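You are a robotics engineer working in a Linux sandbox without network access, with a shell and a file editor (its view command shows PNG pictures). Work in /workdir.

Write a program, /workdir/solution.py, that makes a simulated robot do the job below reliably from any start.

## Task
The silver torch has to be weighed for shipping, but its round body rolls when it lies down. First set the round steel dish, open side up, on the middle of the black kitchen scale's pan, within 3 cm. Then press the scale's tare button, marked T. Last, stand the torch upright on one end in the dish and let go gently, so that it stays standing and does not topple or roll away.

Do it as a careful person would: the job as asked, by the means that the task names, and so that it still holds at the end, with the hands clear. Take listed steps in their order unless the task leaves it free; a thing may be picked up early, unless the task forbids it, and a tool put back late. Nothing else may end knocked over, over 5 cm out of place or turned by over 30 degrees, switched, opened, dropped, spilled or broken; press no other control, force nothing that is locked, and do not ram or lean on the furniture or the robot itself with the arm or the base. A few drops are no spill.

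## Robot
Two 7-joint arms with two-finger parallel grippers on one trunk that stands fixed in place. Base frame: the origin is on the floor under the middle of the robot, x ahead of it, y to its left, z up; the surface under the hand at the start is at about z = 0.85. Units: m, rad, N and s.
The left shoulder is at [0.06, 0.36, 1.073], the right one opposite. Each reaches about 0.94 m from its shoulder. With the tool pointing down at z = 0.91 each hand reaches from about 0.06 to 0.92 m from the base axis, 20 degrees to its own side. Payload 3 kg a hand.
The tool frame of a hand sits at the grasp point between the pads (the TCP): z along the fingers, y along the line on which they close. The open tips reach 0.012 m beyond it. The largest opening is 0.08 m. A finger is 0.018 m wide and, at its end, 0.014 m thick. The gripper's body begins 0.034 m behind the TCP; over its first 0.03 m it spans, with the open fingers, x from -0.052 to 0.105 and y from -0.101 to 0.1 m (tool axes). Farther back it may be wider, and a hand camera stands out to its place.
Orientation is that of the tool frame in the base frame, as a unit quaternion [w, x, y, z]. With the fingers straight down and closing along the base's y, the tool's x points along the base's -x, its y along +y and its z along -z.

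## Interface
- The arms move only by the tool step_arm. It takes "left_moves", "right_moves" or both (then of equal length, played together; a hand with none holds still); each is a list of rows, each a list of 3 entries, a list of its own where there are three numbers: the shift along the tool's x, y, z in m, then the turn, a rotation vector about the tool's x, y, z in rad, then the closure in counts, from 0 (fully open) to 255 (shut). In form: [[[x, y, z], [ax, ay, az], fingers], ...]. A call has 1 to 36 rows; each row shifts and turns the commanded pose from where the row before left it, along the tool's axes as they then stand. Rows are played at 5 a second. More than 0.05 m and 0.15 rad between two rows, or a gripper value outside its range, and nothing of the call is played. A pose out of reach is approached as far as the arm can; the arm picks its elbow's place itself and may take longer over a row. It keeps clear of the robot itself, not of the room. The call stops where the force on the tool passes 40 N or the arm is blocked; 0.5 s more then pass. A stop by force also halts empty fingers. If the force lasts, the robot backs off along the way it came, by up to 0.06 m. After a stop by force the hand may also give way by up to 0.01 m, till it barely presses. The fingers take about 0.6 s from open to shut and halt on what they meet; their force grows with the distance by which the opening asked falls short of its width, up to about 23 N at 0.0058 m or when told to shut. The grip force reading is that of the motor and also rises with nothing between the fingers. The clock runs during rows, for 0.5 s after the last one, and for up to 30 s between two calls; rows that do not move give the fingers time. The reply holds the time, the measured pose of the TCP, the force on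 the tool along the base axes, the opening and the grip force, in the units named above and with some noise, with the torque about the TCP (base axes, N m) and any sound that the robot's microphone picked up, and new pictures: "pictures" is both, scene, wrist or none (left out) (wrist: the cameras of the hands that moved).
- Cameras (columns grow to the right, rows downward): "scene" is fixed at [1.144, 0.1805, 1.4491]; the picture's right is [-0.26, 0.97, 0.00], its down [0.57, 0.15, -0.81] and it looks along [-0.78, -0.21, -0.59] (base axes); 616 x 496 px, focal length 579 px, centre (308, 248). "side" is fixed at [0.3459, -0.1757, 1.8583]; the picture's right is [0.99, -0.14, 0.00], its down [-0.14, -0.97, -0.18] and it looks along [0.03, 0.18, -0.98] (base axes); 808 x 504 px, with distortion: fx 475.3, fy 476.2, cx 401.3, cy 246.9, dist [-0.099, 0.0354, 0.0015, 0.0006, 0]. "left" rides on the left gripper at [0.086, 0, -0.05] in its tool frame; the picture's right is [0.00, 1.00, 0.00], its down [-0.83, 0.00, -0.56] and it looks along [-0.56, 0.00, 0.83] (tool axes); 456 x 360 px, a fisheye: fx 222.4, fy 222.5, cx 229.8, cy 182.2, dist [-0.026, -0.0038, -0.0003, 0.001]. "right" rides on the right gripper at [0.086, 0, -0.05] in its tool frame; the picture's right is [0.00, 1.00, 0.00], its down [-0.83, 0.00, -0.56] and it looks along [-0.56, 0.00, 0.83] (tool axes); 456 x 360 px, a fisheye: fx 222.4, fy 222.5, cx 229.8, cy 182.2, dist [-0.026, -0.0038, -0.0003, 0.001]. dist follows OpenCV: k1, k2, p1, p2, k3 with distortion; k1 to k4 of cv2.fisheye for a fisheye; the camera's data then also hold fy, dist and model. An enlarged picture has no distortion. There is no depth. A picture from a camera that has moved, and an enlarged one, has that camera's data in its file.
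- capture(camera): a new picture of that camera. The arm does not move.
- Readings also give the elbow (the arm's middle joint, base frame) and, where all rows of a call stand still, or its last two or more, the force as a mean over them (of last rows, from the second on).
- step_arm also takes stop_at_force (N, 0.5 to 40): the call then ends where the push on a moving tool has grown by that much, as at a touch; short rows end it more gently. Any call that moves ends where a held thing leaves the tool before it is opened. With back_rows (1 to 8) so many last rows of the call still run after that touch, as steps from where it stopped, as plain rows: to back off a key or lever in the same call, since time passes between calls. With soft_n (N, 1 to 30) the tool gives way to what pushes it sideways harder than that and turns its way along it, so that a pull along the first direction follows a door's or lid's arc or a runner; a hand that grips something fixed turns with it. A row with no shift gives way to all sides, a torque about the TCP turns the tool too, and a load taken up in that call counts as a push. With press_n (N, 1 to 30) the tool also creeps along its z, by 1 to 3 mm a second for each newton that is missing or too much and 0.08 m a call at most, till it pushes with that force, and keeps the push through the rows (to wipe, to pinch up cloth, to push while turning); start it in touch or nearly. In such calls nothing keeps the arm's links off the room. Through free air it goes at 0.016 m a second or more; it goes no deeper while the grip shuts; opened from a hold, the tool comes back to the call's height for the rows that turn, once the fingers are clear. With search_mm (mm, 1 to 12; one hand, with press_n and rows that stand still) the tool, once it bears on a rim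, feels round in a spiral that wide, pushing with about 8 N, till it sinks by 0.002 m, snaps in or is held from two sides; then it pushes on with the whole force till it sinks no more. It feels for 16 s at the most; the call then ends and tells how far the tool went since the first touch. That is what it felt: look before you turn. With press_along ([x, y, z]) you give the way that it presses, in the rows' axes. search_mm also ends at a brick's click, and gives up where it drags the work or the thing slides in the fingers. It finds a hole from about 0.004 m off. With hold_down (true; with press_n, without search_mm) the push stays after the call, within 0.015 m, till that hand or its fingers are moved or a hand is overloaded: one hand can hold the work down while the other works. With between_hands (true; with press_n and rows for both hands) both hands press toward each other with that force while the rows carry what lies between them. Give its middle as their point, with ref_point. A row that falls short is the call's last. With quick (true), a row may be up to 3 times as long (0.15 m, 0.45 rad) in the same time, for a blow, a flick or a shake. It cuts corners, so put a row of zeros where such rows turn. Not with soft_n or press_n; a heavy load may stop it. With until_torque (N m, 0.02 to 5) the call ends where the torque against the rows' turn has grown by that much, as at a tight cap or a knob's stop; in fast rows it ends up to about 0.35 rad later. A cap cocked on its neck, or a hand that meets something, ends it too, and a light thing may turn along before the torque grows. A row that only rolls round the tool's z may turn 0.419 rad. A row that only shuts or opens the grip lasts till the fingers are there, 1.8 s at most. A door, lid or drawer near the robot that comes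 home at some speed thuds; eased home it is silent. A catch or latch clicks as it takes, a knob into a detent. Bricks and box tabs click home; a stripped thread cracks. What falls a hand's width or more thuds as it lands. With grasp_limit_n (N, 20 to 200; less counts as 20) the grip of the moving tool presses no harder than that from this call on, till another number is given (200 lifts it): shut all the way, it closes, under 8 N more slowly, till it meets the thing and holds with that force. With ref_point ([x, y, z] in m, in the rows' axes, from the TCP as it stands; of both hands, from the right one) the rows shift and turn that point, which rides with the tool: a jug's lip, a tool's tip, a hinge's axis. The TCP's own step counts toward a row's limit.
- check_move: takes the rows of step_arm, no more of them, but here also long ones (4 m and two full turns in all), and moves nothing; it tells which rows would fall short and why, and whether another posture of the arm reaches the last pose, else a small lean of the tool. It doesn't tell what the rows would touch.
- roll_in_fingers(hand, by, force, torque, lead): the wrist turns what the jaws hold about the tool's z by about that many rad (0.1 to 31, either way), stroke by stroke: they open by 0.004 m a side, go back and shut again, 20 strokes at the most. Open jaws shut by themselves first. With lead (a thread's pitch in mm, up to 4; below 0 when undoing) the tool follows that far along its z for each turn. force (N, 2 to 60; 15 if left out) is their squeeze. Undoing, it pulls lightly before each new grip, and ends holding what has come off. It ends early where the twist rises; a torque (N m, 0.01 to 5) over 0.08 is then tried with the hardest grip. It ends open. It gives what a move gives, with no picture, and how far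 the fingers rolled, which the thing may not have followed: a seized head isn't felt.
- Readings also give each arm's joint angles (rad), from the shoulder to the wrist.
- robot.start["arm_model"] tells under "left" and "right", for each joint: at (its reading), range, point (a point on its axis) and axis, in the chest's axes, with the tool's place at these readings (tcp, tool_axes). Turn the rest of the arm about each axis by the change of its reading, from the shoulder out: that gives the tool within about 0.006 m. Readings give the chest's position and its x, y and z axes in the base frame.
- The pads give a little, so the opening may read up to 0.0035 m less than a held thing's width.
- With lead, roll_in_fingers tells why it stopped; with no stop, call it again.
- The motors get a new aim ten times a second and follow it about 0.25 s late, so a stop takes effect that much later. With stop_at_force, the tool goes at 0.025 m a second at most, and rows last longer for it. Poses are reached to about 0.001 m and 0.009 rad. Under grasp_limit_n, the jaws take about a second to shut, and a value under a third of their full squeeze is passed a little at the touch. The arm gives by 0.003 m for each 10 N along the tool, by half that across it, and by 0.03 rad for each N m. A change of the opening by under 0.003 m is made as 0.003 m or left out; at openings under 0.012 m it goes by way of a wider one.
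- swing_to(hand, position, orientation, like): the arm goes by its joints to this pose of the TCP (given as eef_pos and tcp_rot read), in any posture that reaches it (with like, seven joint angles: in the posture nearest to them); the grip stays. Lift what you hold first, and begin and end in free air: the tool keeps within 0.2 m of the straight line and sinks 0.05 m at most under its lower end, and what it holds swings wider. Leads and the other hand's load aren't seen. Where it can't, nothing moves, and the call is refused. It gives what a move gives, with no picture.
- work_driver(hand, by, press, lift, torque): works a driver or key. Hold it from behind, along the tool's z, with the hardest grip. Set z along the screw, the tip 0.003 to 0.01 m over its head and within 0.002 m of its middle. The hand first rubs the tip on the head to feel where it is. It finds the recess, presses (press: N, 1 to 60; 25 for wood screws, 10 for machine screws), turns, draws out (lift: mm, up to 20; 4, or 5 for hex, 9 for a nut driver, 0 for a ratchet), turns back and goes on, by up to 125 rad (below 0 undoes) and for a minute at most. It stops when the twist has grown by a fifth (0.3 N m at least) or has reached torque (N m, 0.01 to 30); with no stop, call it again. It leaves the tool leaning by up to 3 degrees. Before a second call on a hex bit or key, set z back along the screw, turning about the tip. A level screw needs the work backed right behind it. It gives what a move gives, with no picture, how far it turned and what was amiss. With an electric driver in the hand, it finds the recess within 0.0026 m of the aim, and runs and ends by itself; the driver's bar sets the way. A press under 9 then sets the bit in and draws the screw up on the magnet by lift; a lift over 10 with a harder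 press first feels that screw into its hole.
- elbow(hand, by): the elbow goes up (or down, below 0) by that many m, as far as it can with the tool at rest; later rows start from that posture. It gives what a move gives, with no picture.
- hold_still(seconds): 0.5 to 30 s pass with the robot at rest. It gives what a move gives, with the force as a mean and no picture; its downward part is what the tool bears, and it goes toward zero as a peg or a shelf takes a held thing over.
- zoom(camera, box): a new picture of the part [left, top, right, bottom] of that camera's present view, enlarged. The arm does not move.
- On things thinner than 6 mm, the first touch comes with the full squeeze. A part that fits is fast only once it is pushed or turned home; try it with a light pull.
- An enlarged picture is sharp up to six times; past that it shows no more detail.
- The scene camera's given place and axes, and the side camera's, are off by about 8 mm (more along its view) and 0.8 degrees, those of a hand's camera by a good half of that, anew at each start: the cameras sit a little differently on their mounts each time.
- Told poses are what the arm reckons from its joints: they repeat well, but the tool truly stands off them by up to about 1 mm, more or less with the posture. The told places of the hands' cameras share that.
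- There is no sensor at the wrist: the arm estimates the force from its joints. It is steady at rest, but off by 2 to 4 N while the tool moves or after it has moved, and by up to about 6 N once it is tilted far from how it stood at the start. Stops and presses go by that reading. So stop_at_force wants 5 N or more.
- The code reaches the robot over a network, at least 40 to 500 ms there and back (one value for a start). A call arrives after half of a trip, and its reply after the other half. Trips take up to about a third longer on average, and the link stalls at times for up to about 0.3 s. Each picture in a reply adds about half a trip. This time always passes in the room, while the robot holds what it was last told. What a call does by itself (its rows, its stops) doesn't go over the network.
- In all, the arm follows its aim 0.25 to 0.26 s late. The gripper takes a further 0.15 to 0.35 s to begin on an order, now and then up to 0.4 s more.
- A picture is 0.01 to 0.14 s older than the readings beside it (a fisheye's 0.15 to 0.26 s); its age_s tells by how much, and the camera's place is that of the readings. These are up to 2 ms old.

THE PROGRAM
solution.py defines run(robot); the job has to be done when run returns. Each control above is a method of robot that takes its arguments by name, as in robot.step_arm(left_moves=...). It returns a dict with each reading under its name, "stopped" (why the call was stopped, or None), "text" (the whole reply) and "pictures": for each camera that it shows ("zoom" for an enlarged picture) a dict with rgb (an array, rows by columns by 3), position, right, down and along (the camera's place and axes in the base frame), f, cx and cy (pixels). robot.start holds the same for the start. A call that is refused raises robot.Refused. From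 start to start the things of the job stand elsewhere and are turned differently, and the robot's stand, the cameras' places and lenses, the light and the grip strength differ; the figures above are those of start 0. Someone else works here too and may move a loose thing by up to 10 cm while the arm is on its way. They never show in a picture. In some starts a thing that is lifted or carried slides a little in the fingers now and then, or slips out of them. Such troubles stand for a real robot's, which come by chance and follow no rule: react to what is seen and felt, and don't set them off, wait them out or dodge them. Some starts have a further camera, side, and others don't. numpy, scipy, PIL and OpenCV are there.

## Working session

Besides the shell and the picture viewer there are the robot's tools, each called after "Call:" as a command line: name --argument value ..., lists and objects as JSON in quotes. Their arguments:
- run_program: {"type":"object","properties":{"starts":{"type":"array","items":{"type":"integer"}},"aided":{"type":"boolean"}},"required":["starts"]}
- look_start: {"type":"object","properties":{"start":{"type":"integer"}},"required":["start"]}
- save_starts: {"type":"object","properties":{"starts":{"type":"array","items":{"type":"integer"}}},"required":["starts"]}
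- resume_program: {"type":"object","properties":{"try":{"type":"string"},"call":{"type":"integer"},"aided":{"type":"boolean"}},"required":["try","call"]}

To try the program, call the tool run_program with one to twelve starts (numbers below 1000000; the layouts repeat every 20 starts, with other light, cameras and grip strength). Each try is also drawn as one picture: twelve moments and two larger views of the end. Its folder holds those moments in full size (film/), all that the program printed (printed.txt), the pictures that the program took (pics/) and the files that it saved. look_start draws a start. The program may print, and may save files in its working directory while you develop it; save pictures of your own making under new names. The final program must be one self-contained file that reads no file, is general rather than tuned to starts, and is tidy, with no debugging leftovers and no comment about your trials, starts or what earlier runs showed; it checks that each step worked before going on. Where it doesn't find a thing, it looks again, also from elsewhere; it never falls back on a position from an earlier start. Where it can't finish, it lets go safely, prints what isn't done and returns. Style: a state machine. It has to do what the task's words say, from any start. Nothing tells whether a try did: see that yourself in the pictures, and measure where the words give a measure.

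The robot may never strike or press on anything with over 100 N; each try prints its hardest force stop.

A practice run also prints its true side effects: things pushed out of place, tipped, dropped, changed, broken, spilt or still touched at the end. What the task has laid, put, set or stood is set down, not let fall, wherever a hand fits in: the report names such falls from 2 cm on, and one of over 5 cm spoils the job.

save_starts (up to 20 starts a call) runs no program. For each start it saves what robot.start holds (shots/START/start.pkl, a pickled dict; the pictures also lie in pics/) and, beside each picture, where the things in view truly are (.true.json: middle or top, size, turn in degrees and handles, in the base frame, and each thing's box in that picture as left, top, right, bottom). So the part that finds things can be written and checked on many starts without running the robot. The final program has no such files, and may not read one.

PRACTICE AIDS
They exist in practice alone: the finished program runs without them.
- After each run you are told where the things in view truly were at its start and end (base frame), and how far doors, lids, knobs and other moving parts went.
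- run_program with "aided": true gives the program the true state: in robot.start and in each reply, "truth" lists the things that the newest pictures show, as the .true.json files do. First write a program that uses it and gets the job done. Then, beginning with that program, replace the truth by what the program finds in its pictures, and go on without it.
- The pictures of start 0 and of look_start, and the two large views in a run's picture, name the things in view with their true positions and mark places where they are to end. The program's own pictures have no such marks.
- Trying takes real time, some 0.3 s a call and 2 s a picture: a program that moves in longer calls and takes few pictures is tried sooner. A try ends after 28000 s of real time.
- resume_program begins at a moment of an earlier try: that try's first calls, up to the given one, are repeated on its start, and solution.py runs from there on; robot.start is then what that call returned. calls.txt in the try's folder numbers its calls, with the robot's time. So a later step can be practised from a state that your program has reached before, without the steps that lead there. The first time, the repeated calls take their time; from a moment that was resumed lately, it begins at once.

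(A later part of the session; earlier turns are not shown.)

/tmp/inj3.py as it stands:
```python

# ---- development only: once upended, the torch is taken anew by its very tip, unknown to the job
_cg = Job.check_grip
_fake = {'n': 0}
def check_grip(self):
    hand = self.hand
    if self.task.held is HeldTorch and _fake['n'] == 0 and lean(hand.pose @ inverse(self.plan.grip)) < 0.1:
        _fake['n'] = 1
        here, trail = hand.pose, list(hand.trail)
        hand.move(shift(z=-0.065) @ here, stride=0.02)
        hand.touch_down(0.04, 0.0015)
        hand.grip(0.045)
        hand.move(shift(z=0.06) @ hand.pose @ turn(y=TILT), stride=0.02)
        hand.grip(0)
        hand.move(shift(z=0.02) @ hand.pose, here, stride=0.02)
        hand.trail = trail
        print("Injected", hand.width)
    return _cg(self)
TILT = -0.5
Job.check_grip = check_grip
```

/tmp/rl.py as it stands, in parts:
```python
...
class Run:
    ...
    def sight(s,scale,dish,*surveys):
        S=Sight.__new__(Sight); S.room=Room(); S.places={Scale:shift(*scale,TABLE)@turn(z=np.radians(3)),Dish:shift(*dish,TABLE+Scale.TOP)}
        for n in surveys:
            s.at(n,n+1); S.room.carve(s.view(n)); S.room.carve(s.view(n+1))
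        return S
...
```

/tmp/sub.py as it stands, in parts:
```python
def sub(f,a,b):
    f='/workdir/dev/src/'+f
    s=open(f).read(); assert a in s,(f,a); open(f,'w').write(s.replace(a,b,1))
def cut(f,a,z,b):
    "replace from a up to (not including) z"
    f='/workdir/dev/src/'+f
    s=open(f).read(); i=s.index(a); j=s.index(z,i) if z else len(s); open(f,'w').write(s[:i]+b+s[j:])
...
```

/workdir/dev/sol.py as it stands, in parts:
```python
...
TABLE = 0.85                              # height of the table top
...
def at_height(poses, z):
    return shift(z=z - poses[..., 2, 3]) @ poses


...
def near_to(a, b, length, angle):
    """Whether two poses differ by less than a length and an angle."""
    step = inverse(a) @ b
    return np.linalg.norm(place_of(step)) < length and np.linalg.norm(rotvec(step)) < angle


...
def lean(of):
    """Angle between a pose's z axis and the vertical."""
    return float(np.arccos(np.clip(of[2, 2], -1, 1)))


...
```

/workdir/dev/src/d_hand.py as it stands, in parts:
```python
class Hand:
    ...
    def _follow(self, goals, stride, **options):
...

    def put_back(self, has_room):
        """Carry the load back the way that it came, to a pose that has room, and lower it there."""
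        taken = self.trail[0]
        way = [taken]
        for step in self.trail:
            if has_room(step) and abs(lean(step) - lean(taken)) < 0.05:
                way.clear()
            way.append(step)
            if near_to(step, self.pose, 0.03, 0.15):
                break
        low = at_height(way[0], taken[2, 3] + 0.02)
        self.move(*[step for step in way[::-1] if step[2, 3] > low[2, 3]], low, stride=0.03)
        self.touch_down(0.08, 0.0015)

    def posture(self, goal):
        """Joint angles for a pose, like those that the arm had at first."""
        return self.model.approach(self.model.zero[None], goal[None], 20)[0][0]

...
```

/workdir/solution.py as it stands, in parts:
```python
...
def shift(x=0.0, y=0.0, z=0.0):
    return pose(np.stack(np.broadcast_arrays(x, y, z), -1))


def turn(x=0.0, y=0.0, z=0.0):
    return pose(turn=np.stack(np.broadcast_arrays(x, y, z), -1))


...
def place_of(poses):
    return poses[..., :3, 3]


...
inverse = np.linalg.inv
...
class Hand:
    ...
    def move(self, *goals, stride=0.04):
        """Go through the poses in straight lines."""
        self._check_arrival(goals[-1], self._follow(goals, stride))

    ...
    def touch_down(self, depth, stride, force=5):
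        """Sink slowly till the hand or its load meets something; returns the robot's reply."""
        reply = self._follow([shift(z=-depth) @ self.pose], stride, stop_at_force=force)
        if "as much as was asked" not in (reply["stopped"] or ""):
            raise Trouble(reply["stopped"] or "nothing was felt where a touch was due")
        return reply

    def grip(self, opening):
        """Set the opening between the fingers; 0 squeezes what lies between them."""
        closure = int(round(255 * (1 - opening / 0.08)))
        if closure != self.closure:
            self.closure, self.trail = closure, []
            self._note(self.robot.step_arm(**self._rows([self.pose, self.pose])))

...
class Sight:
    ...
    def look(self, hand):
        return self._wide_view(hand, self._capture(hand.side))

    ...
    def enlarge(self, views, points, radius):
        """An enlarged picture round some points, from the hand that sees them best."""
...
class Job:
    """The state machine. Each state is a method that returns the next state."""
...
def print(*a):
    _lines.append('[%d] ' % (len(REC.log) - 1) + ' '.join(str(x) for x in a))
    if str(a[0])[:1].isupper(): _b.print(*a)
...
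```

View /workdir/runs/029_start4906/film.png

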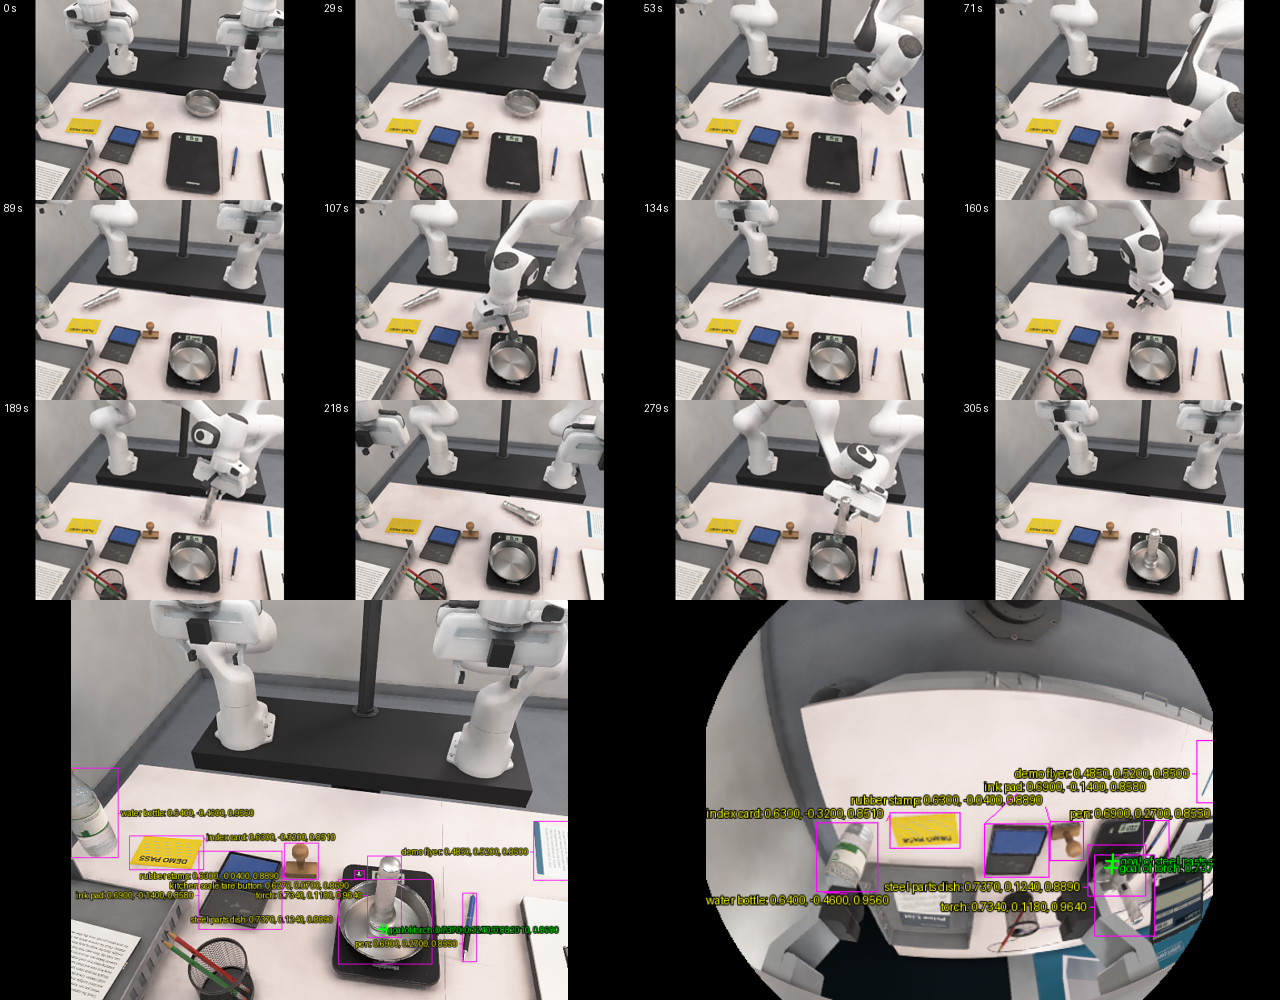

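```bash
cd /tmp; cat sub.py; cp -r /workdir/dev/src /tmp/src_029; cat > e8.py <<'EOF'
from sub import *
cut(D, '    def put_back(self, has_room):', '    def posture(self, goal):', '''    def put_back(self, has_room):
        """Carry the load back the way that it came, to a pose that has room, and lower it there.

        As the load may hang down, the way is taken high, and the hand sinks only till it touches.
        """
        taken = self.trail[0]
        way = []
        for step in self.trail:
            if has_room(step) and abs(lean(step) - lean(taken)) < 0.05:
                way.clear()
            way.append(at_height(step, max(step[2, 3], taken[2, 3] + 0.2)))
            if near_to(step, self.pose, 0.03, 0.15):
                break
        self._follow(way[::-1], 0.03)
        self._follow([at_height(self.pose, min(taken[2, 3], TABLE + 0.03) - 0.01)], 0.002, stop_at_force=8)

''')
EOF
python e8.py; cd /workdir/dev; sed -n '/def put_back/,/def posture/p' src/d_hand.py; cat build.sh; cat src/b_vision.py
```

```text
def sub(f,a,b):
    f='/workdir/dev/src/'+f
    s=open(f).read(); assert a in s,(f,a); open(f,'w').write(s.replace(a,b,1))
def cut(f,a,z,b):
    "replace from a up to (not including) z"
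    f='/workdir/dev/src/'+f
    s=open(f).read(); i=s.index(a); j=s.index(z,i) if z else len(s); open(f,'w').write(s[:i]+b+s[j:])
A='a_base.py'; B='b_vision.py'; C='c_arm.py'; D='d_hand.py'; P='e_plan.py'; F='f_sight.py'; G='g_job.py'
    def put_back(self, has_room):
        """Carry the load back the way that it came, to a pose that has room, and lower it there.

        As the load may hang down, the way is taken high, and the hand sinks only till it touches.
        """
        taken = self.trail[0]
        way = []
        for step in self.trail:
            if has_room(step) and abs(lean(step) - lean(taken)) < 0.05:
                way.clear()
            way.append(at_height(step, max(step[2, 3], taken[2, 3] + 0.2)))
            if near_to(step, self.pose, 0.03, 0.15):
                break
        self._follow(way[::-1], 0.03)
        self._follow([at_height(self.pose, min(taken[2, 3], TABLE + 0.03) - 0.01)], 0.002, stop_at_force=8)

    def posture(self, goal):
#!/bin/bash
cd /workdir/dev; cat src/*.py > sol.py; grep -v '#DEV' sol.py > final.py
if [ "$1" = "rec" ]; then cat sol.py recorder.py > ../solution.py; elif [ "$1" = "final" ]; then cp final.py ../solution.py; fi


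# ---------------------------------------------------------------------------- seeing

def edge_field(rgb):
    """Thin edges as unit vectors of twice their normal's angle, so that the sign drops out."""
    image = cv2.GaussianBlur(rgb.astype(np.float32), (0, 0), 0.9)
    dx, dy = (cv2.Sobel(image, cv2.CV_32F, *order) / 8 for order in ((1, 0), (0, 1)))
    strongest = (dx * dx + dy * dy).argmax(2)[..., None]
    dx, dy = (np.take_along_axis(d, strongest, 2)[..., 0] for d in (dx, dy))
    ridge = cv2.Canny((16 * dx).astype(np.int16), (16 * dy).astype(np.int16), 40, 64,
                      L2gradient=True) > 0
    weight = ridge / (dx * dx + dy * dy + np.float32(4 ** 2))
    return np.dstack([(dx * dx - dy * dy) * weight, 2 * dx * dy * weight])


def widened(field, sigma):
    field = cv2.GaussianBlur(field, (0, 0), sigma) * np.float32(sigma * np.sqrt(2 * np.pi))
    return field / np.maximum(1, np.hypot(field[..., :1], field[..., 1:]))


def sample(image, pixels):
    flat = pixels.reshape(-1, pixels.shape[-2], 2).astype(np.float32)
    values = cv2.remap(image, flat, None, cv2.INTER_LINEAR)
    return values.reshape(pixels.shape[:-1] + image.shape[2:])


def table_grid(height=0.0):
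    x, y = np.meshgrid(*(np.arange(*limits, CELL) for limits in AREA), indexing="ij")
    return np.dstack([x, y, np.full(x.shape, TABLE + height)])


class View:
    """A picture with its camera, and with the parts of it that the robot's own arms hide."""

    def __init__(self, picture, balls, correction=np.eye(4)):
        self.camera = picture
        self.rgb = np.ascontiguousarray(picture["rgb"])
        self.log = np.log(self.rgb.astype(np.float32) + 16)
        self.eye = apply(correction, np.array([picture["position"]], float))[0]
        self.axes = [picture[key] for key in ("right", "down", "along")] @ correction[:3, :3].T
        self.edges = edge_field(self.rgb)
        self.free_range = self._free_range(balls)
        self._fields = {}
        self.bare, self.metal = self._materials()

    def project(self, points):
        camera = self.camera
        x, y, z = np.moveaxis((points - self.eye) @ self.axes.T, -1, 0)
        across = np.hypot(x, y) + 1e-9
        k = camera.get("dist")
        if camera.get("model") == "fisheye":
            angle = np.minimum(np.arctan2(across, z), 1.7)
            radius = angle * np.polyval([*k[::-1], 1], angle * angle)
        else:
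            radius = np.minimum(across / np.maximum(z, 1e-3), 3)
            if k is not None:
                radius = radius * np.polyval([k[4], k[1], k[0], 1], np.minimum(radius ** 2, 1.5))
        return np.stack([camera["cx"] + camera["f"] * radius * x / across,
                         camera["cy"] + camera.get("fy", camera["f"]) * radius * y / across], -1)

    def _free_range(self, balls):
        """For each pixel, how far its ray runs before it meets the robot."""
        free = np.full(self.rgb.shape[:2], 9, np.float32)
        ranges = np.linalg.norm(balls[:, :3] - self.eye, axis=1)
        ring = circle(1, 0, np.linspace(0, 2 * np.pi, 16, endpoint=False))[0]
        for index in np.argsort(-ranges):
            centre, radius, reach = balls[index, :3], balls[index, 3], ranges[index]
            sight = (centre - self.eye) / reach
            if reach > 1.2 * radius and sight @ self.axes[2] > 0.2:
                across = np.linalg.svd(sight[None])[2][1:]
                rim = centre + ring[:, :2] @ across * radius / np.sqrt(1 - (radius / reach) ** 2)
                cv2.fillConvexPoly(free, np.rint(self.project(rim)).astype(np.int32), float(reach))
        if self.camera.get("model") == "fisheye":
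            rows, columns = np.indices(free.shape)
            off_centre = np.hypot(columns - free.shape[1] / 2, rows - free.shape[0] / 2)
            free[off_centre > 0.485 * free.shape[1]] = 0
        return cv2.erode(free, np.ones((5, 5)), borderType=cv2.BORDER_CONSTANT, borderValue=0)

    def sees(self, points, pixels):
        return sample(self.free_range, pixels) > np.linalg.norm(points - self.eye, axis=-1)

    def _materials(self):
        """Masks of the pixels that look like the bare table top, and like bright grey metal."""
        smooth = cv2.GaussianBlur(self.log, (0, 0), 1.0)
        light = smooth.mean(2)
        tint = smooth - light[..., None]
        grid = table_grid()
        pixels = self.project(grid)
        seen = self.sees(grid, pixels)
        if not seen.any():
            return np.zeros((2,) + light.shape, np.float32)
        levels = sample(light, pixels)
        level = np.percentile(levels[seen], 85)
        tint = tint - np.median(sample(tint, pixels)[seen & (levels > level - 0.25)], 0)
        off_colour = np.abs(tint).max(2)
        rough = cv2.GaussianBlur(np.abs(light - cv2.GaussianBlur(light, (0, 0), 2.0)), (0, 0), 1.5)
        alike = np.uint8((light > level - 0.35) & (off_colour < 0.06))
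        bare = cv2.morphologyEx(alike & (rough < 0.008), cv2.MORPH_OPEN, np.ones((7, 7)))
        for _ in range(6):
            bare = cv2.dilate(bare, None) & alike
        letter = np.ones((3, 3) if self.camera.get("model") == "fisheye" else (7, 7))
        printed = cv2.dilate(cv2.morphologyEx(light, cv2.MORPH_BLACKHAT, letter), letter) > 0.3
        return np.float32(bare), np.float32((light > level - 0.9) & (off_colour < 0.11) & ~printed)

    def _blurred(self, level):
        if level not in self._fields:
            sigma = 2 ** (level / 2)
            light = cv2.GaussianBlur(2 * self.log.mean(2), (0, 0), 0.8 * sigma)
            self._fields[level] = widened(self.edges, sigma), light
        return self._fields[level]

    def support(self, thing, poses, slack):
        """For each pose: the summed fit of its outline to the picture, and the share in view."""
        eyes = apply(inverse(poses), self.eye[None])[:, 0]
        points, tangents, contrasts, members, shown = thing.outline(eyes)
        places = apply(poses, points)
        pixels = self.project(places)
        dx, dy = np.moveaxis(self.project(apply(poses, points + 1e-4 * tangents)) - pixels, -1, 0)
        outward = np.stack([-dy, dx], -1) / (np.hypot(dx, dy)[..., None] + 1e-12)
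        zoom = self.camera["f"] / np.linalg.norm(places - self.eye, axis=-1, keepdims=True)
        level = int(np.clip(np.rint(2 * np.log2(slack * np.median(zoom[:, 0]))), 0, 8))
        edges, light = self._blurred(level)
        reach = np.maximum(thing.DEPTH * zoom, 1 + 2 ** (level / 2))
        edge, (u, v) = sample(edges, pixels), np.moveaxis(outward, -1, 0)
        on_edge = np.maximum(edge[..., 0] * (u * u - v * v) + edge[..., 1] * 2 * u * v, -0.3)
        rise = sample(light, pixels + reach * outward) - sample(light, pixels - reach * outward)
        fit = np.where(contrasts, (on_edge + np.tanh(contrasts * rise)) / 2, on_edge)
        if thing.METAL is not None:
            metal = sample(self.metal, self.project(apply(poses, thing.METAL)))
            fit = fit * np.minimum(metal.mean(1, keepdims=True) / 0.8, 1) ** 3
        weights = shown * self.sees(places, pixels) * (zoom[:, :1, 0] > 370)
        sizes = np.maximum(np.broadcast_to(shown, fit.shape) @ members, 1)
        return (fit * weights) @ members / sizes, weights @ members / sizes


def match(thing, poses, views, slack=0.001):
    """How well the outline fits the views: about 1 at best, and low if any part is missing."""
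    fit, share = np.sum([view.support(thing, poses.reshape(-1, 4, 4), slack) for view in views], 0)
    parts = np.maximum(fit / np.maximum(share, 0.75), 0)
    return (np.exp(np.log(parts + 0.1).mean(1)) - 0.1).reshape(poses.shape[:-2])


def best_of(fits):
    """A fit is a pair of a match and a pose."""
    return max(fits, key=lambda fit: fit[0])


def refine(thing, start, views, spread, pivot=None):
    """The match and the pose that fits the views best near start.

    spread says how far it may shift along and turn about the axes of pivot, or the base's.
    """
    random = np.random.default_rng(0)
    pivot = pose(place_of(start)) if pivot is None else pivot

    def varied(steps):
        return pivot @ pose(steps[..., :3], steps[..., 3:]) @ inverse(pivot) @ start

    mean, steps = np.zeros(6), random.normal(size=(400, 6)) * spread
    for slack in (0.004, 0.003, 0.003, 0.002, 0.002, 0.0015, 0.001, 0.001, 0.0007):
        steps[0] = mean
        best = steps[np.argsort(-match(thing, varied(steps), views, slack))[:20]]
        mean = best.mean(0)
        steps = (mean + 0.3 * random.normal(size=(160, 20)) @ (best - mean)
                 + 0.06 * random.normal(size=(160, 6)) * spread)
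    return float(match(thing, varied(mean), views)), varied(mean)


def search(thing, poses, views, spread, count=4, apart=(0.5, 0.025)):
    """Try all the poses roughly and the likeliest ones closely; fits, the best one first.

    Of poses that differ by less than apart (in their axes, in their places), only one is tried.
    """
    poses = poses.reshape(-1, 4, 4)
    batches = np.array_split(poses, len(poses) // 4000 + 1)
    scores = np.concatenate([match(thing, batch, views, 0.005) for batch in batches])
    fits = []
    for _ in range(count):
        best = poses[scores.argmax()]
        fits.append(refine(thing, best, views, spread))
        alike = np.abs(poses - best)[:, :3].max(1) < np.repeat(apart, (3, 1))
        scores[alike.all(1)] = -np.inf
    return sorted(fits, key=lambda fit: -fit[0])


def mount_correction(picture, tool):
    """How a hand camera truly sits, in the tool frame: found from its view of the open fingers."""
    offsets = np.array(list(itertools.product(np.arange(-0.021, 0.022, 0.003), repeat=3)))
    views = [View(picture, np.zeros((0, 4)))]
    poses = tool @ pose(offsets)
    start = poses[match(Fingers, poses, views, 0.0015).argmax()]
    score, seen = refine(Fingers, start, views, (0.002, 0.002, 0.002, 0.008, 0, 0), start)
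    return score, inverse(seen) @ tool


def count_glyphs(view, scale):
    """How many characters the scale's display shows: dark spots of their size, at any threshold."""
    step = 0.00025
    x, y = np.meshgrid(*(np.arange(low - 0.006, high + 0.006, step) for low, high in Scale.DISPLAY),
                       indexing="ij")
    points = apply(scale, np.dstack([x, y, np.full(x.shape, Scale.TOP)]))
    light = cv2.GaussianBlur(sample(view.rgb, view.project(points)).mean(2), (0, 0), 1.0)
    ink = cv2.morphologyEx(light, cv2.MORPH_BLACKHAT, np.ones((19, 19))) / np.percentile(light, 80)
    counts = []
    for level in np.geomspace(0.06, 0.5, 8):
        spots = ndimage.label(ink > level)[0]
        sizes = [np.multiply(spots[box].shape, step) for box in ndimage.find_objects(spots)]
        counts.append(sum(0.011 < tall < 0.018 and 0.006 < wide < 0.013 for tall, wide in sizes))
    return max(counts)


class Room:
    """What stands on the table: a block of cells, carved by each ray that ends on the bare top."""
    CELLS = np.stack([table_grid(height) for height in np.arange(CELL / 2, 0.26, CELL)], 2)

    def __init__(self):
        self.seen, self.free = np.zeros((2,) + self.CELLS.shape[:3], bool)
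        self.votes = np.zeros(self.CELLS.shape[:2], int)      # for and against being bare table
        self.known = np.zeros(self.CELLS.shape[:2], bool)     # where the things of the job stood

    def carve(self, view, doubt=0.0):
        """Take in a view whose aim may be off by the angle doubt."""
        size = 2 * int(doubt * view.camera["f"]) + 1
        bare = cv2.erode(view.bare, cv2.getStructuringElement(cv2.MORPH_ELLIPSE, (size, size)))
        pixels = view.project(self.CELLS)
        seen = view.sees(self.CELLS, pixels)
        free = seen & (sample(bare, pixels) > 0.5)
        self.free |= free
        if not doubt:
            self.seen |= seen
            self.votes += 2 * free[..., 0] - seen[..., 0]

    def exempt(self, balls):
        """What has been seen at these balls is a thing of the job, and no clutter."""
        apart = np.linalg.norm(table_grid()[:, :, None, :2] - balls[:, :2], axis=-1) - balls[:, 3]
        self.known |= apart.min(2) < 0.025

    def relief(self):
        """Mask of the table top from its front edge on, and the greatest heights of its clutter."""
        bare = ndimage.binary_opening(self.votes > 0, iterations=2)
        if not bare.any():
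            raise Trouble("the table is not in view")
        parts = ndimage.label(ndimage.binary_dilation(bare, iterations=5))[0]
        top = np.uint8(bare & (parts == np.bincount(parts[bare]).argmax()))
        cv2.fillConvexPoly(top, cv2.convexHull(cv2.findNonZero(top)), 1)
        top = np.maximum.accumulate(top)
        heights = CELL * np.cumprod(self.seen & ~self.free, 2).sum(2)
        return top > 0, heights * (ndimage.binary_erosion(top) & ~self.known)


def signed_distance(inside):
    return CELL * (ndimage.distance_transform_edt(inside) - ndimage.distance_transform_edt(~inside)
                   + 0.5 - inside)


class Obstacles:
    """Distances to the clutter, to the table and its edge, and to the things that are not held."""

    def __init__(self, room, places, handled, other_arm=np.zeros((0, 4))):
        grid, (top, heights) = table_grid(), room.relief()
        self.clutter = signed_distance(Room.CELLS[..., 2] > TABLE + heights[..., None])
        self.scale = places[Scale]
        self.dish = places[Dish] if handled is not Dish else shift(z=-1)
        self.balls = other_arm
        if handled is not Torch:
            self.balls = np.vstack([other_arm, placed(places[Torch], Torch.BALLS)])
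        self.inset = signed_distance(top)
        self.openness = np.minimum(self.inset, self._distances(grid))

    @staticmethod
    def _look_up(field, points):
        cells = (points - Room.CELLS[0, 0, 0])[..., :field.ndim] / CELL
        return ndimage.map_coordinates(field, np.moveaxis(cells, -1, 0), order=1, mode="nearest")

    def _distances(self, points):
        above_map = np.maximum(points[..., 2] - Room.CELLS[0, 0, -1, 2], 0)
        x, y, z = np.moveaxis(apply(inverse(self.dish), points), -1, 0)
        squares = ((points ** 2).sum(-1)[..., None] - 2 * points @ self.balls[:, :3].T
                   + (self.balls[:, :3] ** 2).sum(1))
        return np.min([self._look_up(self.clutter, points) + above_map,
                       Scale.gap(self.scale, points),
                       np.hypot(np.hypot(x, y) - Dish.RIM, np.maximum(z - Dish.HEIGHT, 0)),
                       (np.sqrt(np.abs(squares)) - self.balls[:, 3]).min(-1, initial=1)], 0)

    def gaps(self, balls):
        return np.minimum(self._distances(balls[..., :3]), balls[..., 2] - TABLE) - balls[..., 3]

    def margins(self, points):
        """For a thing that falls at these points: how far it is to the edge, and to anything."""
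        return np.stack([self._look_up(field, points) for field in (self.inset, self.openness)], -1)

    def open_spot(self, near):
        """A place on the table with room all round it, in easy reach and not far from a pose."""
        grid = table_grid()
        merit = (np.minimum(self.openness, 0.14)
                 - 0.1 * np.linalg.norm(grid - place_of(near), axis=-1)
                 - np.maximum(np.linalg.norm(grid[..., :2], axis=-1) - 0.55, 0))
        return pose(grid.reshape(-1, 3)[merit.argmax()])
```

```bash
cd /tmp; cat > e9.py <<'EOF'
from sub import *
sub(D, "self._follow([at_height(self.pose, min(taken[2, 3], TABLE + 0.03) - 0.01)], 0.002, stop_at_force=8)", "self._follow([at_height(self.pose, TABLE)], 0.002, stop_at_force=8)")
EOF
python e9.py; cd /workdir; dev/build.sh rec; cat /tmp/inj3.py >> solution.py; cat dev/recorder.py
```

```text
# ---- development only: records every call, and keeps the printed detail in a file
import pickle as _pickle, builtins as _b
_lines = []
def print(*a):
    _lines.append('[%d] ' % (len(REC.log) - 1) + ' '.join(str(x) for x in a))
    if str(a[0])[:1].isupper(): _b.print(*a)
class _Rec:
    def __init__(s, robot):
        s._r = robot; s.start = robot.start; s.Refused = robot.Refused; s.log = [('start', {}, robot.start)]
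    def __getattr__(s, name):
        f = getattr(s._r, name)
        def g(**kw):
            try: d = f(**kw)
            except s.Refused as e:
                s.log.append((name, kw, {'refused': str(e)})); raise
            s.log.append((name, kw, d)); return d
        return g
_run = run
def run(robot):
    global REC
    REC = _Rec(robot)
    try: _run(REC)
    finally:
        open('detail.txt', 'w').write('\n'.join(_lines) + '\n')
        for n, kw, d in REC.log:
            for p in (d.get('pictures') or {}).values():
                if 'rgb' in p: p['png'] = cv2.imencode('.png', np.ascontiguousarray(p.pop('rgb')))[1]
        _pickle.dump(REC.log, open('log.pkl', 'wb'))
```

Call:
run_program --starts '[4401,4906,5108]' --aided true

```text
start 4401: the program ran to its end; ended at 352 s after 265 calls; force stops 0; side effects: none; picture: runs/030_start4401/film.png
truly, at the start (base frame, m): steel parts dish middle [0.408, 0.068, 0.871], turned 135.0 degrees; kitchen scale pan top [0.678, 0.181, 0.868], turned -87.0 degrees; kitchen scale tare button middle [0.577, 0.12, 0.869], slid to -0.0 (shut 0.0, open 0.002); torch middle [0.411, -0.248, 0.872], turned -174.0 degrees; parts dish top [0.408, 0.068, 0.864], turned 135.0 degrees; lid middle [0.59, -0.41, 1.06], turned -70.0 degrees; ink pad middle [0.64, -0.09, 0.858], turned -94.0 degrees; index card middle [0.58, -0.27, 0.851], turned -85.0 degrees; pencil middle [0.823, -0.067, 0.927], turned -90.0 degrees; water bottle middle [0.59, -0.41, 0.956], turned -70.0 degrees; pencil middle [0.837, -0.067, 0.927], turned -90.0 degrees; rubber stamp middle [0.58, 0.01, 0.889], turned -82.0 degrees; pen pot middle [0.83, -0.05, 0.899], turned -90.0 degrees; pen middle [0.64, 0.32, 0.855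], turned -10.0 degrees; kitchen scale middle [0.66, 0.18, 0.859], turned -87.0 degrees; leaflet tray middle [0.85, -0.3, 0.882], turned -92.0 degrees
truly, at the end (base frame, m): steel parts dish middle [0.68, 0.185, 0.889], turned 172.0 degrees; kitchen scale pan top [0.678, 0.181, 0.868], turned -87.0 degrees; kitchen scale tare button middle [0.577, 0.12, 0.869], slid to -0.0 (shut 0.0, open 0.002); torch middle [0.682, 0.187, 0.964], turned 171.0 degrees; parts dish top [0.68, 0.185, 0.882], turned 172.0 degrees; lid middle [0.59, -0.41, 1.06], turned -70.0 degrees; water bottle middle [0.59, -0.41, 0.956], turned -70.0 degrees; index card middle [0.58, -0.27, 0.851], turned -85.0 degrees; pen middle [0.64, 0.32, 0.855], turned -10.0 degrees; kitchen scale middle [0.66, 0.18, 0.859], turned -87.0 degrees; ink pad middle [0.64, -0.09, 0.858], turned -94.0 degrees; rubber stamp middle [0.58, 0.01, 0.889], turned -82.0 degrees
truly, parts that move: kitchen scale tare button slides from 0 (shut) to 2 (open) mm: -0 at the start, -0 to 1.6 on the way, -0 at the end; grey laptop shift key slides from 0 (shut) to 2 (open) mm: -0 at the start, -0 to -0 on the way, -0 at the end; grey laptop enter key slides from 0 (shut) to 2 (open) mm: -0 at the start, -0 to -0 on the way, -0 at the end; right cupboard left door turns from 0 (shut) to 100 (open) degrees: 0 at the start, 0 to 0 on the way, 0 at the end; grey laptop backslash key slides from 0 (shut) to 2 (open) mm: -0 at the start, -0 to -0 on the way, -0 at the end; grey laptop backspace key slides from 0 (shut) to 2 (open) mm: -0 at the start, -0 to -0 on the way, -0 at the end; grey laptop alt key slides from 0 (shut) to 2 (open) mm: -0 at the start, -0 to -0 on the way, -0 at the end; grey laptop comma key slides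 from 0 (shut) to 2 (open) mm: -0 at the start, -0 to -0 on the way, -0 at the end
The dish is not where it was seen before.
The torch is not where it was seen before.
Setback in carry: the load has slipped out of the fingers
Setback in carry: the load has slipped out of the fingers
Setback in carry: the load has slipped out of the fingers
Setback in carry: the load has slipped out of the fingers
Done: the dish is on the pan, the scale is tared and the torch stands in the dish.

start 4906: the program ran to its end; ended at 290 s after 189 calls; force stops 0; side effects: none; picture: runs/030_start4906/film.png
truly, at the start (base frame, m): steel parts dish middle [0.434, 0.144, 0.871], turned -105.0 degrees; kitchen scale pan top [0.728, 0.131, 0.868], turned -87.0 degrees; kitchen scale tare button middle [0.627, 0.07, 0.869], slid to -0.0 (shut 0.0, open 0.002); torch middle [0.48, -0.302, 0.872], turned 135.0 degrees; parts dish top [0.434, 0.144, 0.864], turned -105.0 degrees; lid middle [0.64, -0.46, 1.06], turned -70.0 degrees; ink pad middle [0.69, -0.14, 0.858], turned -94.0 degrees; rubber stamp middle [0.63, -0.04, 0.889], turned -82.0 degrees; index card middle [0.63, -0.32, 0.851], turned -85.0 degrees; water bottle middle [0.64, -0.46, 0.956], turned -70.0 degrees; pen middle [0.69, 0.27, 0.855], turned -10.0 degrees; kitchen scale middle [0.71, 0.13, 0.859], turned -87.0 degrees; demo flyer middle [0.485, 0.52, 0.85], its own corners [[0.401, 0.423, 0.85], [0.548, 0.408, 0.85], [0.57, 0.617, 0.85], [0.423, 0.632, 0.85]], 100% lying open; pencil middle [0.873, -0.117, 0.927], turned -90.0 degrees; grey laptop right key middle [0.725, 0.423, 0.873], slid to -0.0 (shut 0.0, open 0.002); pencil middle [0.887, -0.117, 0.927], turned -90.0 degrees
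truly, at the end (base frame, m): steel parts dish middle [0.736, 0.123, 0.889], turned -118.0 degrees; kitchen scale pan top [0.728, 0.131, 0.868], turned -87.0 degrees; kitchen scale tare button middle [0.627, 0.07, 0.869], slid to -0.0 (shut 0.0, open 0.002); torch middle [0.745, 0.119, 0.964], turned -18.0 degrees; parts dish top [0.736, 0.123, 0.882], turned -118.0 degrees; water bottle middle [0.64, -0.46, 0.956], turned -70.0 degrees; index card middle [0.63, -0.32, 0.851], turned -85.0 degrees; pen middle [0.69, 0.27, 0.855], turned -10.0 degrees; demo flyer middle [0.485, 0.52, 0.85], its own corners [[0.401, 0.423, 0.85], [0.548, 0.408, 0.85], [0.57, 0.617, 0.85], [0.423, 0.632, 0.85]], 100% lying open; rubber stamp middle [0.63, -0.04, 0.889], turned -82.0 degrees; ink pad middle [0.69, -0.14, 0.858], turned -94.0 degrees
truly, parts that move: kitchen scale tare button slides from 0 (shut) to 2 (open) mm: -0 at the start, -0 to 1.4 on the way, -0 at the end; grey laptop right key slides from 0 (shut) to 2 (open) mm: -0 at the start, -0 to -0 on the way, -0 at the end; right cupboard left door turns from 0 (shut) to 100 (open) degrees: 0 at the start, 0 to 0 on the way, 0 at the end; grey laptop space key slides from 0 (shut) to 2 (open) mm: -0 at the start, -0 to -0 on the way, -0 at the end; grey laptop H key slides from 0 (shut) to 2 (open) mm: -0 at the start, -0 to -0 on the way, -0 at the end; grey laptop B key slides from 0 (shut) to 2 (open) mm: -0 at the start, -0 to -0 on the way, -0 at the end; grey laptop ctrl key slides from 0 (shut) to 2 (open) mm: -0 at the start, -0 to -0 on the way, -0 at the end; grey laptop down key slides from 0 (shut) to 2 (open) mm: -0 at the start, -0 to -0 on the way, -0 at the end
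Injected 0.0296
Setback in carry: the torch is no longer seen to lie well in the fingers
Done: the dish is on the pan, the scale is tared and the torch stands in the dish.

start 5108: the program ran to its end; ended at 241 s after 178 calls; force stops 0; side effects: none; picture: runs/030_start5108/film.png
truly, at the start (base frame, m): steel parts dish middle [0.485, 0.277, 0.871], turned 96.0 degrees; kitchen scale pan top [0.728, 0.131, 0.868], turned -87.0 degrees; kitchen scale tare button middle [0.627, 0.07, 0.869], slid to -0.0 (shut 0.0, open 0.002); torch middle [0.464, 0.007, 0.872], turned -160.0 degrees; parts dish top [0.485, 0.277, 0.864], turned 96.0 degrees; rubber stamp middle [0.63, -0.04, 0.889], turned -82.0 degrees; ink pad middle [0.69, -0.14, 0.858], turned -94.0 degrees; pencil middle [0.873, -0.117, 0.927], turned -90.0 degrees; kitchen scale middle [0.71, 0.13, 0.859], turned -87.0 degrees; pencil middle [0.887, -0.117, 0.927], turned -90.0 degrees; demo flyer middle [0.485, 0.52, 0.85], its own corners [[0.401, 0.423, 0.85], [0.548, 0.408, 0.85], [0.57, 0.617, 0.85], [0.423, 0.632, 0.85]], 100% lying open; pen middle [0.69, 0.27, 0.855], turned -10.0 degrees; pen pot middle [0.88, -0.1, 0.899], turned -90.0 degrees; grey laptop right key middle [0.725, 0.423, 0.873], slid to -0.0 (shut 0.0, open 0.002); grey laptop down key middle [0.725, 0.441, 0.873], slid to -0.0 (shut 0.0, open 0.002); grey laptop up key middle [0.724, 0.459, 0.873], slid to -0.0 (shut 0.0, open 0.002)
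truly, at the end (base frame, m): steel parts dish middle [0.729, 0.131, 0.889], turned 103.0 degrees; kitchen scale pan top [0.728, 0.131, 0.868], turned -87.0 degrees; kitchen scale tare button middle [0.627, 0.07, 0.869], slid to -0.0 (shut 0.0, open 0.002); torch middle [0.719, 0.124, 0.964], turned 37.0 degrees; parts dish top [0.729, 0.131, 0.882], turned 103.0 degrees; lid middle [0.64, -0.46, 1.06], turned -70.0 degrees; water bottle middle [0.64, -0.46, 0.956], turned -70.0 degrees; index card middle [0.63, -0.32, 0.851], turned -85.0 degrees; pen middle [0.69, 0.27, 0.855], turned -10.0 degrees; demo flyer middle [0.485, 0.52, 0.85], its own corners [[0.401, 0.423, 0.85], [0.548, 0.408, 0.85], [0.57, 0.617, 0.85], [0.423, 0.632, 0.85]], 100% lying open; rubber stamp middle [0.63, -0.04, 0.889], turned -82.0 degrees; ink pad middle [0.69, -0.14, 0.858], turned -94.0 degrees
truly, parts that move: kitchen scale tare button slides from 0 (shut) to 2 (open) mm: -0 at the start, -0 to 1.5 on the way, -0 at the end; grey laptop right key slides from 0 (shut) to 2 (open) mm: -0 at the start, -0 to -0 on the way, -0 at the end; grey laptop down key slides from 0 (shut) to 2 (open) mm: -0 at the start, -0 to -0 on the way, -0 at the end; grey laptop up key slides from 0 (shut) to 2 (open) mm: -0 at the start, -0 to -0 on the way, -0 at the end; grey laptop left key slides from 0 (shut) to 2 (open) mm: -0 at the start, -0 to -0 on the way, -0 at the end; grey laptop end key slides from 0 (shut) to 2 (open) mm: -0 at the start, -0 to -0 on the way, -0 at the end; grey laptop ctrl key slides from 0 (shut) to 2 (open) mm: -0 at the start, -0 to -0 on the way, -0 at the end; grey laptop shift key slides from 0 (shut) to 2 (open) mm: -0 at the start, -0 to -0 on the way, -0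 at the end
Injected 0.0297
Setback in carry: the torch is no longer seen to lie well in the fingers
Done: the dish is on the pan, the scale is tared and the torch stands in the dish.
```

```bash
cd /workdir; grep -v -E "fit |recheck|loose" runs/030_start4401/detail.txt | cut -c1-200 | awk '!/held/ || NR>60' | tail -110
```

```text
[0] -- survey
[10] -- choose
[10] -- approach
[10] plan [np.float64(45.0), np.float64(45.2)] [ 0.1 -0.4  0.2  2.3  0.4  1.3 -0.2] [0.029 0.059 0.031] [(0.49, 0.26, 0.94, 21), (0.68, 0.18, 0.94, 39), (0.68, 0.18, 0.89, 39)]
[13] -- close_in
[15] The dish is not where it was seen before.
[15] -- choose
[15] -- approach
[15] plan [np.float64(44.8), np.float64(45.3)] [ 0.2 -0.2  0.2  2.1  0.3  1.4 -0.5] [0.039 0.053 0.031] [(0.49, 0.26, 0.94, 6), (0.68, 0.18, 0.94, 23), (0.68, 0.18, 0.89, 23)]
[19] -- close_in
[24] -- take
[26] -- carry
[60] -- align
[62] -- set_down
[64] touch -0.0012 0.005
[64] -- release
[65] -- survey
[76] -- choose
[76] -- approach
[76] plan [np.float64(4.6), np.float64(5.0)] [ 0.3  0.   0.1  1.8 -0.   1.3 -1.9] [-0.104 -0.056  0.033] []
[79] -- close_in
[84] -- press
[86] press 0.881 True
[86] -- survey
[98] -- choose
[98] gap 0.0034 [ 0.43 -0.16  0.85]
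[98] -- approach
[98] plan [np.float64(28.0), np.float64(27.4)] [ 0.4 -0.4 -0.1  2.2 -0.   1.5 -2.9] [-0.001  0.     0.015] [(0.42, 0.15, 0.93, -6), (0.42, 0.15, 1.02, -6), (0.68, 0.18, 1.01, -6)]
[101] -- close_in
[109] The torch is not where it was seen before.
[109] -- choose
[109] gap 0.0001 [ 0.44 -0.14  0.85]
[109] -- approach
[109] plan [np.float64(26.8), np.float64(25.9)] [-0.4 -0.3  0.6  2.1  0.2  1.5 -2.9] [-0.001  0.     0.015] [(0.44, 0.17, 0.96, -12), (0.44, 0.17, 1.05, -12), (0.68, 0.18, 1.01, -12)]
[113] -- close_in
[119] -- take
[121] -- carry
[128] Setback in carry: the load has slipped out of the fingers
[128] -- recover
[129] -- survey
[142] -- choose
[142] gap 0.0064 [0.44 0.06 0.85]
[142] -- approach
[142] plan [np.float64(21.1), np.float64(22.9)] [ 1.  -0.1 -0.4  2.   0.1  1.4 -2.6] [-0.001  0.     0.015] [(0.44, 0.13, 0.95, 41), (0.44, 0.13, 1.04, 41), (0.68, 0.19, 1.01, 41)]
[145] -- close_in
[150] -- take
[152] -- carry
[153] Setback in carry: the load has slipped out of the fingers
[153] -- recover
[154] -- survey
[166] -- choose
[166] gap 0.0064 [0.44 0.06 0.85]
[166] -- approach
[166] plan [np.float64(21.2), np.float64(22.9)] [ 0.7 -0.1 -0.1  1.9  0.1  1.4 -2.6] [-0.001  0.     0.015] [(0.44, 0.12, 0.92, 69), (0.44, 0.12, 1.01, 69), (0.68, 0.18, 1.01, 69)]
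[169] -- close_in
[174] -- take
[176] -- carry
[178] held 0.7 0.58 [-0.0174  0.0003  0.0028] [ 0.   -0.02 -0.01]
[180] held 0.5 0.65 [-0.0197 -0.0008  0.0024] [-0.   -0.02  0.02]
[182] held 0.69 0.75 [-0.0168  0.0002  0.0029] [-0.    0.01  0.01]
[184] held 0.72 0.75 [-0.0164 -0.0001  0.003 ] [0.   0.02 0.01]
[186] held 0.84 0.88 [-0.0166  0.0002  0.0028] [-0.    0.    0.01]
[193] Setback in carry: the load has slipped out of the fingers
[193] -- recover
[194] -- survey
[205] -- choose
[205] -- approach
[205] plan [np.float64(19.5), np.float64(1138.3)] [ 0.4 -0.4  0.2  2.2  0.1  1.3  0.5] [0.    0.    0.064] [(0.53, 0.27, 1.01, 87), (0.68, 0.18, 1.01, 104), (0.68, 0.18, 1.01, 104)]
[208] -- close_in
[213] -- take
[215] -- carry
[216] Setback in carry: the load has slipped out of the fingers
[216] -- recover
[217] -- survey
[227] -- choose
[227] -- approach
[227] plan [np.float64(19.5), np.float64(1130.8)] [ 0.4 -0.4  0.1  2.2  0.1  1.3  0.5] [0.    0.    0.064] [(0.53, 0.26, 1.01, 87), (0.68, 0.18, 1.01, 104), (0.68, 0.18, 1.01, 104)]
[230] -- close_in
[235] -- take
[237] -- carry
[239] held 0.59 0.62 [ 0.0001 -0.0004  0.0632] [-0. -0.  0.]
[241] held 0.52 0.58 [0.0014 0.0001 0.0628] [-0.01 -0.01 -0.  ]
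[243] held 0.53 0.59 [-0.0001 -0.0002  0.0628] [-0.   -0.04 -0.  ]
[245] held 0.43 0.45 [ 0.0017 -0.0007  0.0622] [-0.  0. -0.]
[247] held 0.51 0.44 [ 0.0016 -0.0011  0.0628] [ 0.01 -0.    0.  ]
[249] held 0.52 0.6 [ 0.0017 -0.0014  0.0629] [-0.  0.  0.]
[249] -- align
[251] held 0.55 0.64 [ 0.0017 -0.0009  0.0628] [-0.  0.  0.]
[251] -- set_down
[253] held 0.48 0.52 [-0.0017 -0.0014  0.063 ] [ 0.   -0.06  0.  ]
[253] touch 0.0013 0.005
[253] -- release
[254] -- survey
[265] -- choose
[265] -- finish
[265] Done: the dish is on the pan, the scale is tared and the torch stands in the dish.
```

```bash
cd /workdir; for s in 4906 5108; do grep -A14 Injected runs/030_start$s/detail.txt | cut -c1-160; done; cat dev/off.py
```

```text
[125] Injected 0.0296
[126] held 0.26 0.1 [-0.012  -0.0001  0.0051] [0.   0.16 0.01]
[126] Setback in carry: the torch is no longer seen to lie well in the fingers
[126] -- recover
[131] -- survey
[140] fit scale 0.69 [0.735 0.125 0.85 ] 0.0
[141] fit dish 0.64 [0.745 0.118 0.868] 0.0
[142] fit torch 0.66 [0.443 0.214 0.869] 1.61
[142] -- choose
[142] gap 0.0056 [0.49 0.25 0.85]
[142] -- approach
[142] plan [np.float64(23.3), np.float64(22.1)] [ 0.2  0.7  1.1  1.2 -0.4  1.6 -1.4] [-0.001  0.     0.015] [(0.49, 0.18, 0.92, -28), (0.49, 0.18, 1.01, -28), (
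[145] -- close_in
[147] fit torch 0.45 [0.442 0.216 0.869] 1.61
[147] recheck torch 0.45 [-0.001  0.002  0.   ]
[119] Injected 0.0297
[120] held 0.36 0.14 [-0.0205 -0.0011  0.0087] [0.   0.26 0.02]
[120] Setback in carry: the torch is no longer seen to lie well in the fingers
[120] -- recover
[125] -- survey
[134] fit scale 0.73 [0.725 0.128 0.85 ] 0.0
[135] fit dish 0.8 [0.725 0.129 0.868] 0.0
[136] fit torch 0.59 [ 0.442 -0.045  0.869] 1.61
[136] -- choose
[136] gap 0.0056 [ 0.49 -0.09  0.85]
[136] -- approach
[136] plan [np.float64(22.3), np.float64(23.2)] [ 0.5  0.1  0.2  1.8  0.2  1.4 -1.9] [-0.001  0.     0.015] [(0.49, 0.08, 0.91, 31), (0.49, 0.08, 1.01, 31), (0.
[139] -- close_in
[141] fit torch 0.59 [ 0.444 -0.042  0.869] 1.61
[141] recheck torch 0.59 [0.002 0.002 0.   ]
import sys, pickle, time; sys.path.insert(0,'/workdir/dev')
from sol import *; from summ import truth; from mont import mont
np.set_printoptions(precision=3,suppress=True,linewidth=160)
def views_of(d,start=None):
    start=start or d
    balls=np.vstack([ArmModel(start,s).balls(np.array([d[s+'_joint angles']]),d[s+'_width'])[0] for s in('left','right')])
    return {k:View(p,balls) for k,p in d['pictures'].items()}
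def true_poses(T):
    o={}
    if 'steel parts dish' in T: o[Dish]=shift(*T['steel parts dish']['centre'][:2],T['steel parts dish']['centre'][2]-0.021)
    if 'kitchen scale pan' in T: o[Scale]=shift(*T['kitchen scale pan']['top'][:2],TABLE)@turn(z=np.radians(T['kitchen scale pan']['yaw']+90))
    if 'torch' in T: o[Torch]=shift(*T['torch']['centre'][:2],TABLE)@turn(z=np.radians(T['torch']['yaw']+180))@Torch.LYING
    return o
def draw(v,things,scale=1,edges=False,mask=True):
    im=v.rgb.copy()
    if mask: im[v.free_range<5]=(im[v.free_range<5]*[0.6,0.6,1]).astype(np.uint8)
    if edges: im[np.hypot(v.edges[...,0],v.edges[...,1])>0.3]=(0,200,0)
    im=cv2.resize(im,None,fx=scale,fy=scale,interpolation=cv2.INTER_CUBIC)
    for th,p in things:
        pts,t,c,_,w=th.outline(apply(inverse(p),v.eye[None])); w=np.broadcast_to(w,(1,len(c)))
        for q,ww in zip(v.project(apply(p,pts.reshape(-1,3))),w[0]):
            if ww: cv2.circle(im,tuple(np.rint((q+.5)*scale-.5).astype(int)),1,(255,0,0),-1)
    return im[:,:,::-1]
def load_log(path):
    """list of (name, kw, reply, balls, truth-so-far)"""
    log=pickle.load(open(path+'/log.pkl','rb')); start=log[0][2]; st={}; T={}; out=[]
    M={s:ArmModel(start,s) for s in('left','right')}
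    for n,kw,d in log:
        for p in (d.get('pictures') or {}).values():
            if 'png' in p: p['rgb']=cv2.imdecode(p.pop('png'),1)
        st.update({k:v for k,v in d.items() if k.startswith(('left_','right_'))})
        T=dict(T); T.update({t['name']:t for t in d.get('truth',[])})
        balls=np.vstack([M[s].balls(np.array([st[s+'_joint angles']]),st[s+'_width'])[0] for s in M])
        out.append((n,kw,d,balls,T))
    return out
def pics_of(path):
    return [(i,k,View(p,b),T) for i,(n,kw,d,b,T) in enumerate(load_log(path)) for k,p in (d.get('pictures') or {}).items()]
def tool_of(log,i,side):
    for n,kw,d,b,T in log[i::-1]:
        if side+'_eef_pos' in d:
            w,x,y,z=d[side+'_tcp_rot']; return pose(d[side+'_eef_pos'],Rotation.from_quat((x,y,z,w)).as_rotvec())
def cal_views(path):
    log=load_log(path); C={}; out=[]
    for i,(nm,kw,d,b,T) in enumerate(log):
        for k,p in (d.get('pictures') or {}).items():
            cam=kw.get('camera') if k=='zoom' else k
            if cam in('left','right'):
                H=tool_of(log,i,cam)
                if cam not in C: C[cam]=mount_correction(p,H)[1]
                out.append((i,k,View(p,b,H@C[cam]@inverse(H)),T))
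    return out
def dataset():
    for n,vs,tp in pickle.load(open('/tmp/D.pkl','rb')):
        out=[]
        for cam,eye,axes,free in vs:
            v=View(cam,np.zeros((0,4))); v.eye,v.axes,v.free_range=eye,axes,free; v.bare,v.metal=v._materials()[:2]; out.append(v)
        yield n,out,{k:tp[k.NAME] for k in (Dish,Scale,Torch) if k.NAME in tp}
def torch_truth(t):
    "exact pose from yaw and tilt; tilt is the head's dip below level, from the pose at rest"
    return shift(*t['centre'])@turn(z=np.radians(t['yaw']+180))@turn(y=np.radians(abs(92.3-t['tilt'])))
def all_views(pat='*',keep=None):
    import glob,os
    for f in sorted(glob.glob('/tmp/V/%s.pkl'%pat)):
        for i,k,cam,eye,axes,free,tp in pickle.load(open(f,'rb')):
            name='%s:%d'%(os.path.basename(f)[:-4],i)
            if keep and not keep(name,k,eye,tp): continue
            cam=dict(cam); cam['rgb']=cv2.imdecode(cam.pop('png'),1)
            v=View(cam,np.zeros((0,4))); v.eye,v.axes,v.free_range=eye,axes,free.astype(np.float32); v.bare,v.metal=v._materials()[:2]
            yield name,k,v,{t:tp[t.NAME] for t in (Dish,Scale,Torch) if t.NAME in tp}
def visible(v,th,p):
    P=apply(p,th.BALLS[:,:3])[None]; return v.sees(P,v.project(P)).mean()
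def held_views(kind):
    for n,i,name,cam,eye,axes,free,H,t,g in pickle.load(open('/tmp/H.pkl','rb')):
        if (name=='torch')!=(kind=='torch'): continue
        cam=dict(cam); cam['rgb']=cv2.imdecode(cam.pop('png'),1)
        v=View(cam,np.zeros((0,4))); v.eye,v.axes,v.free_range=eye,axes,free.astype(np.float32); v.bare,v.metal=v._materials()[:2]
        yield '%s:%d'%(n[9:],i),v,H,t,g
def held_truth(H,t):
    "torch pose: axis in the plane across the closing line, leaning as told"
    a=np.radians(t['tilt']-90); fwd=H[:3,2]*[1,1,0]; 
    return shift(*t['centre'])@turn(z=heading(fwd))@turn(y=-a)
def map_runs():
    for n,idx,vs,Ts in pickle.load(open('/tmp/M.pkl','rb')):
        V=[]
        for i,cam,eye,axes,free in vs:
            cam=dict(cam); cam['rgb']=cv2.imdecode(cam.pop('png'),1)
            v=View(cam,np.zeros((0,4))); v.eye,v.axes,v.free_range=eye,axes,free.astype(np.float32); v.bare,v.metal=v._materials()[:2]; V.append((i,v))
        yield n[9:],idx,V,Ts
```

```bash
cd /workdir; cat > /tmp/inj4.py <<'EOF'

# ---- development only: once upended, the torch is taken anew by its very tip, unknown to the job
_cg = Job.check_grip
_fake = {'n': 0}
def check_grip(self):
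    hand = self.hand
    if self.task.held is HeldTorch and _fake['n'] == 0 and lean(hand.pose @ inverse(self.plan.grip)) < 0.1:
        _fake['n'] = 1
        here, trail = hand.pose, list(hand.trail)
        hand.move(shift(z=-0.065) @ here, stride=0.02)
        hand.touch_down(0.04, 0.0015)
        hand.grip(0.045)
        hand.move(shift(z=0.06) @ hand.pose @ turn(y=TILT), stride=0.02)
        hand.grip(0)
        hand.move(shift(z=0.02) @ hand.pose, shift(z=0.02) @ here, stride=0.02)
        hand.trail = trail
        other = [h for h in self.hands if h is not hand][0]
        self.sight.enlarge({other: self.sight.look(other)}, place_of(hand.pose)[None], 0.17)
        print("Injected", hand.width)
    return _cg(self)
TILT = -0.95
Job.check_grip = check_grip
EOF
dev/build.sh rec; cat /tmp/inj4.py >> solution.py
```

```text
(no output)
```

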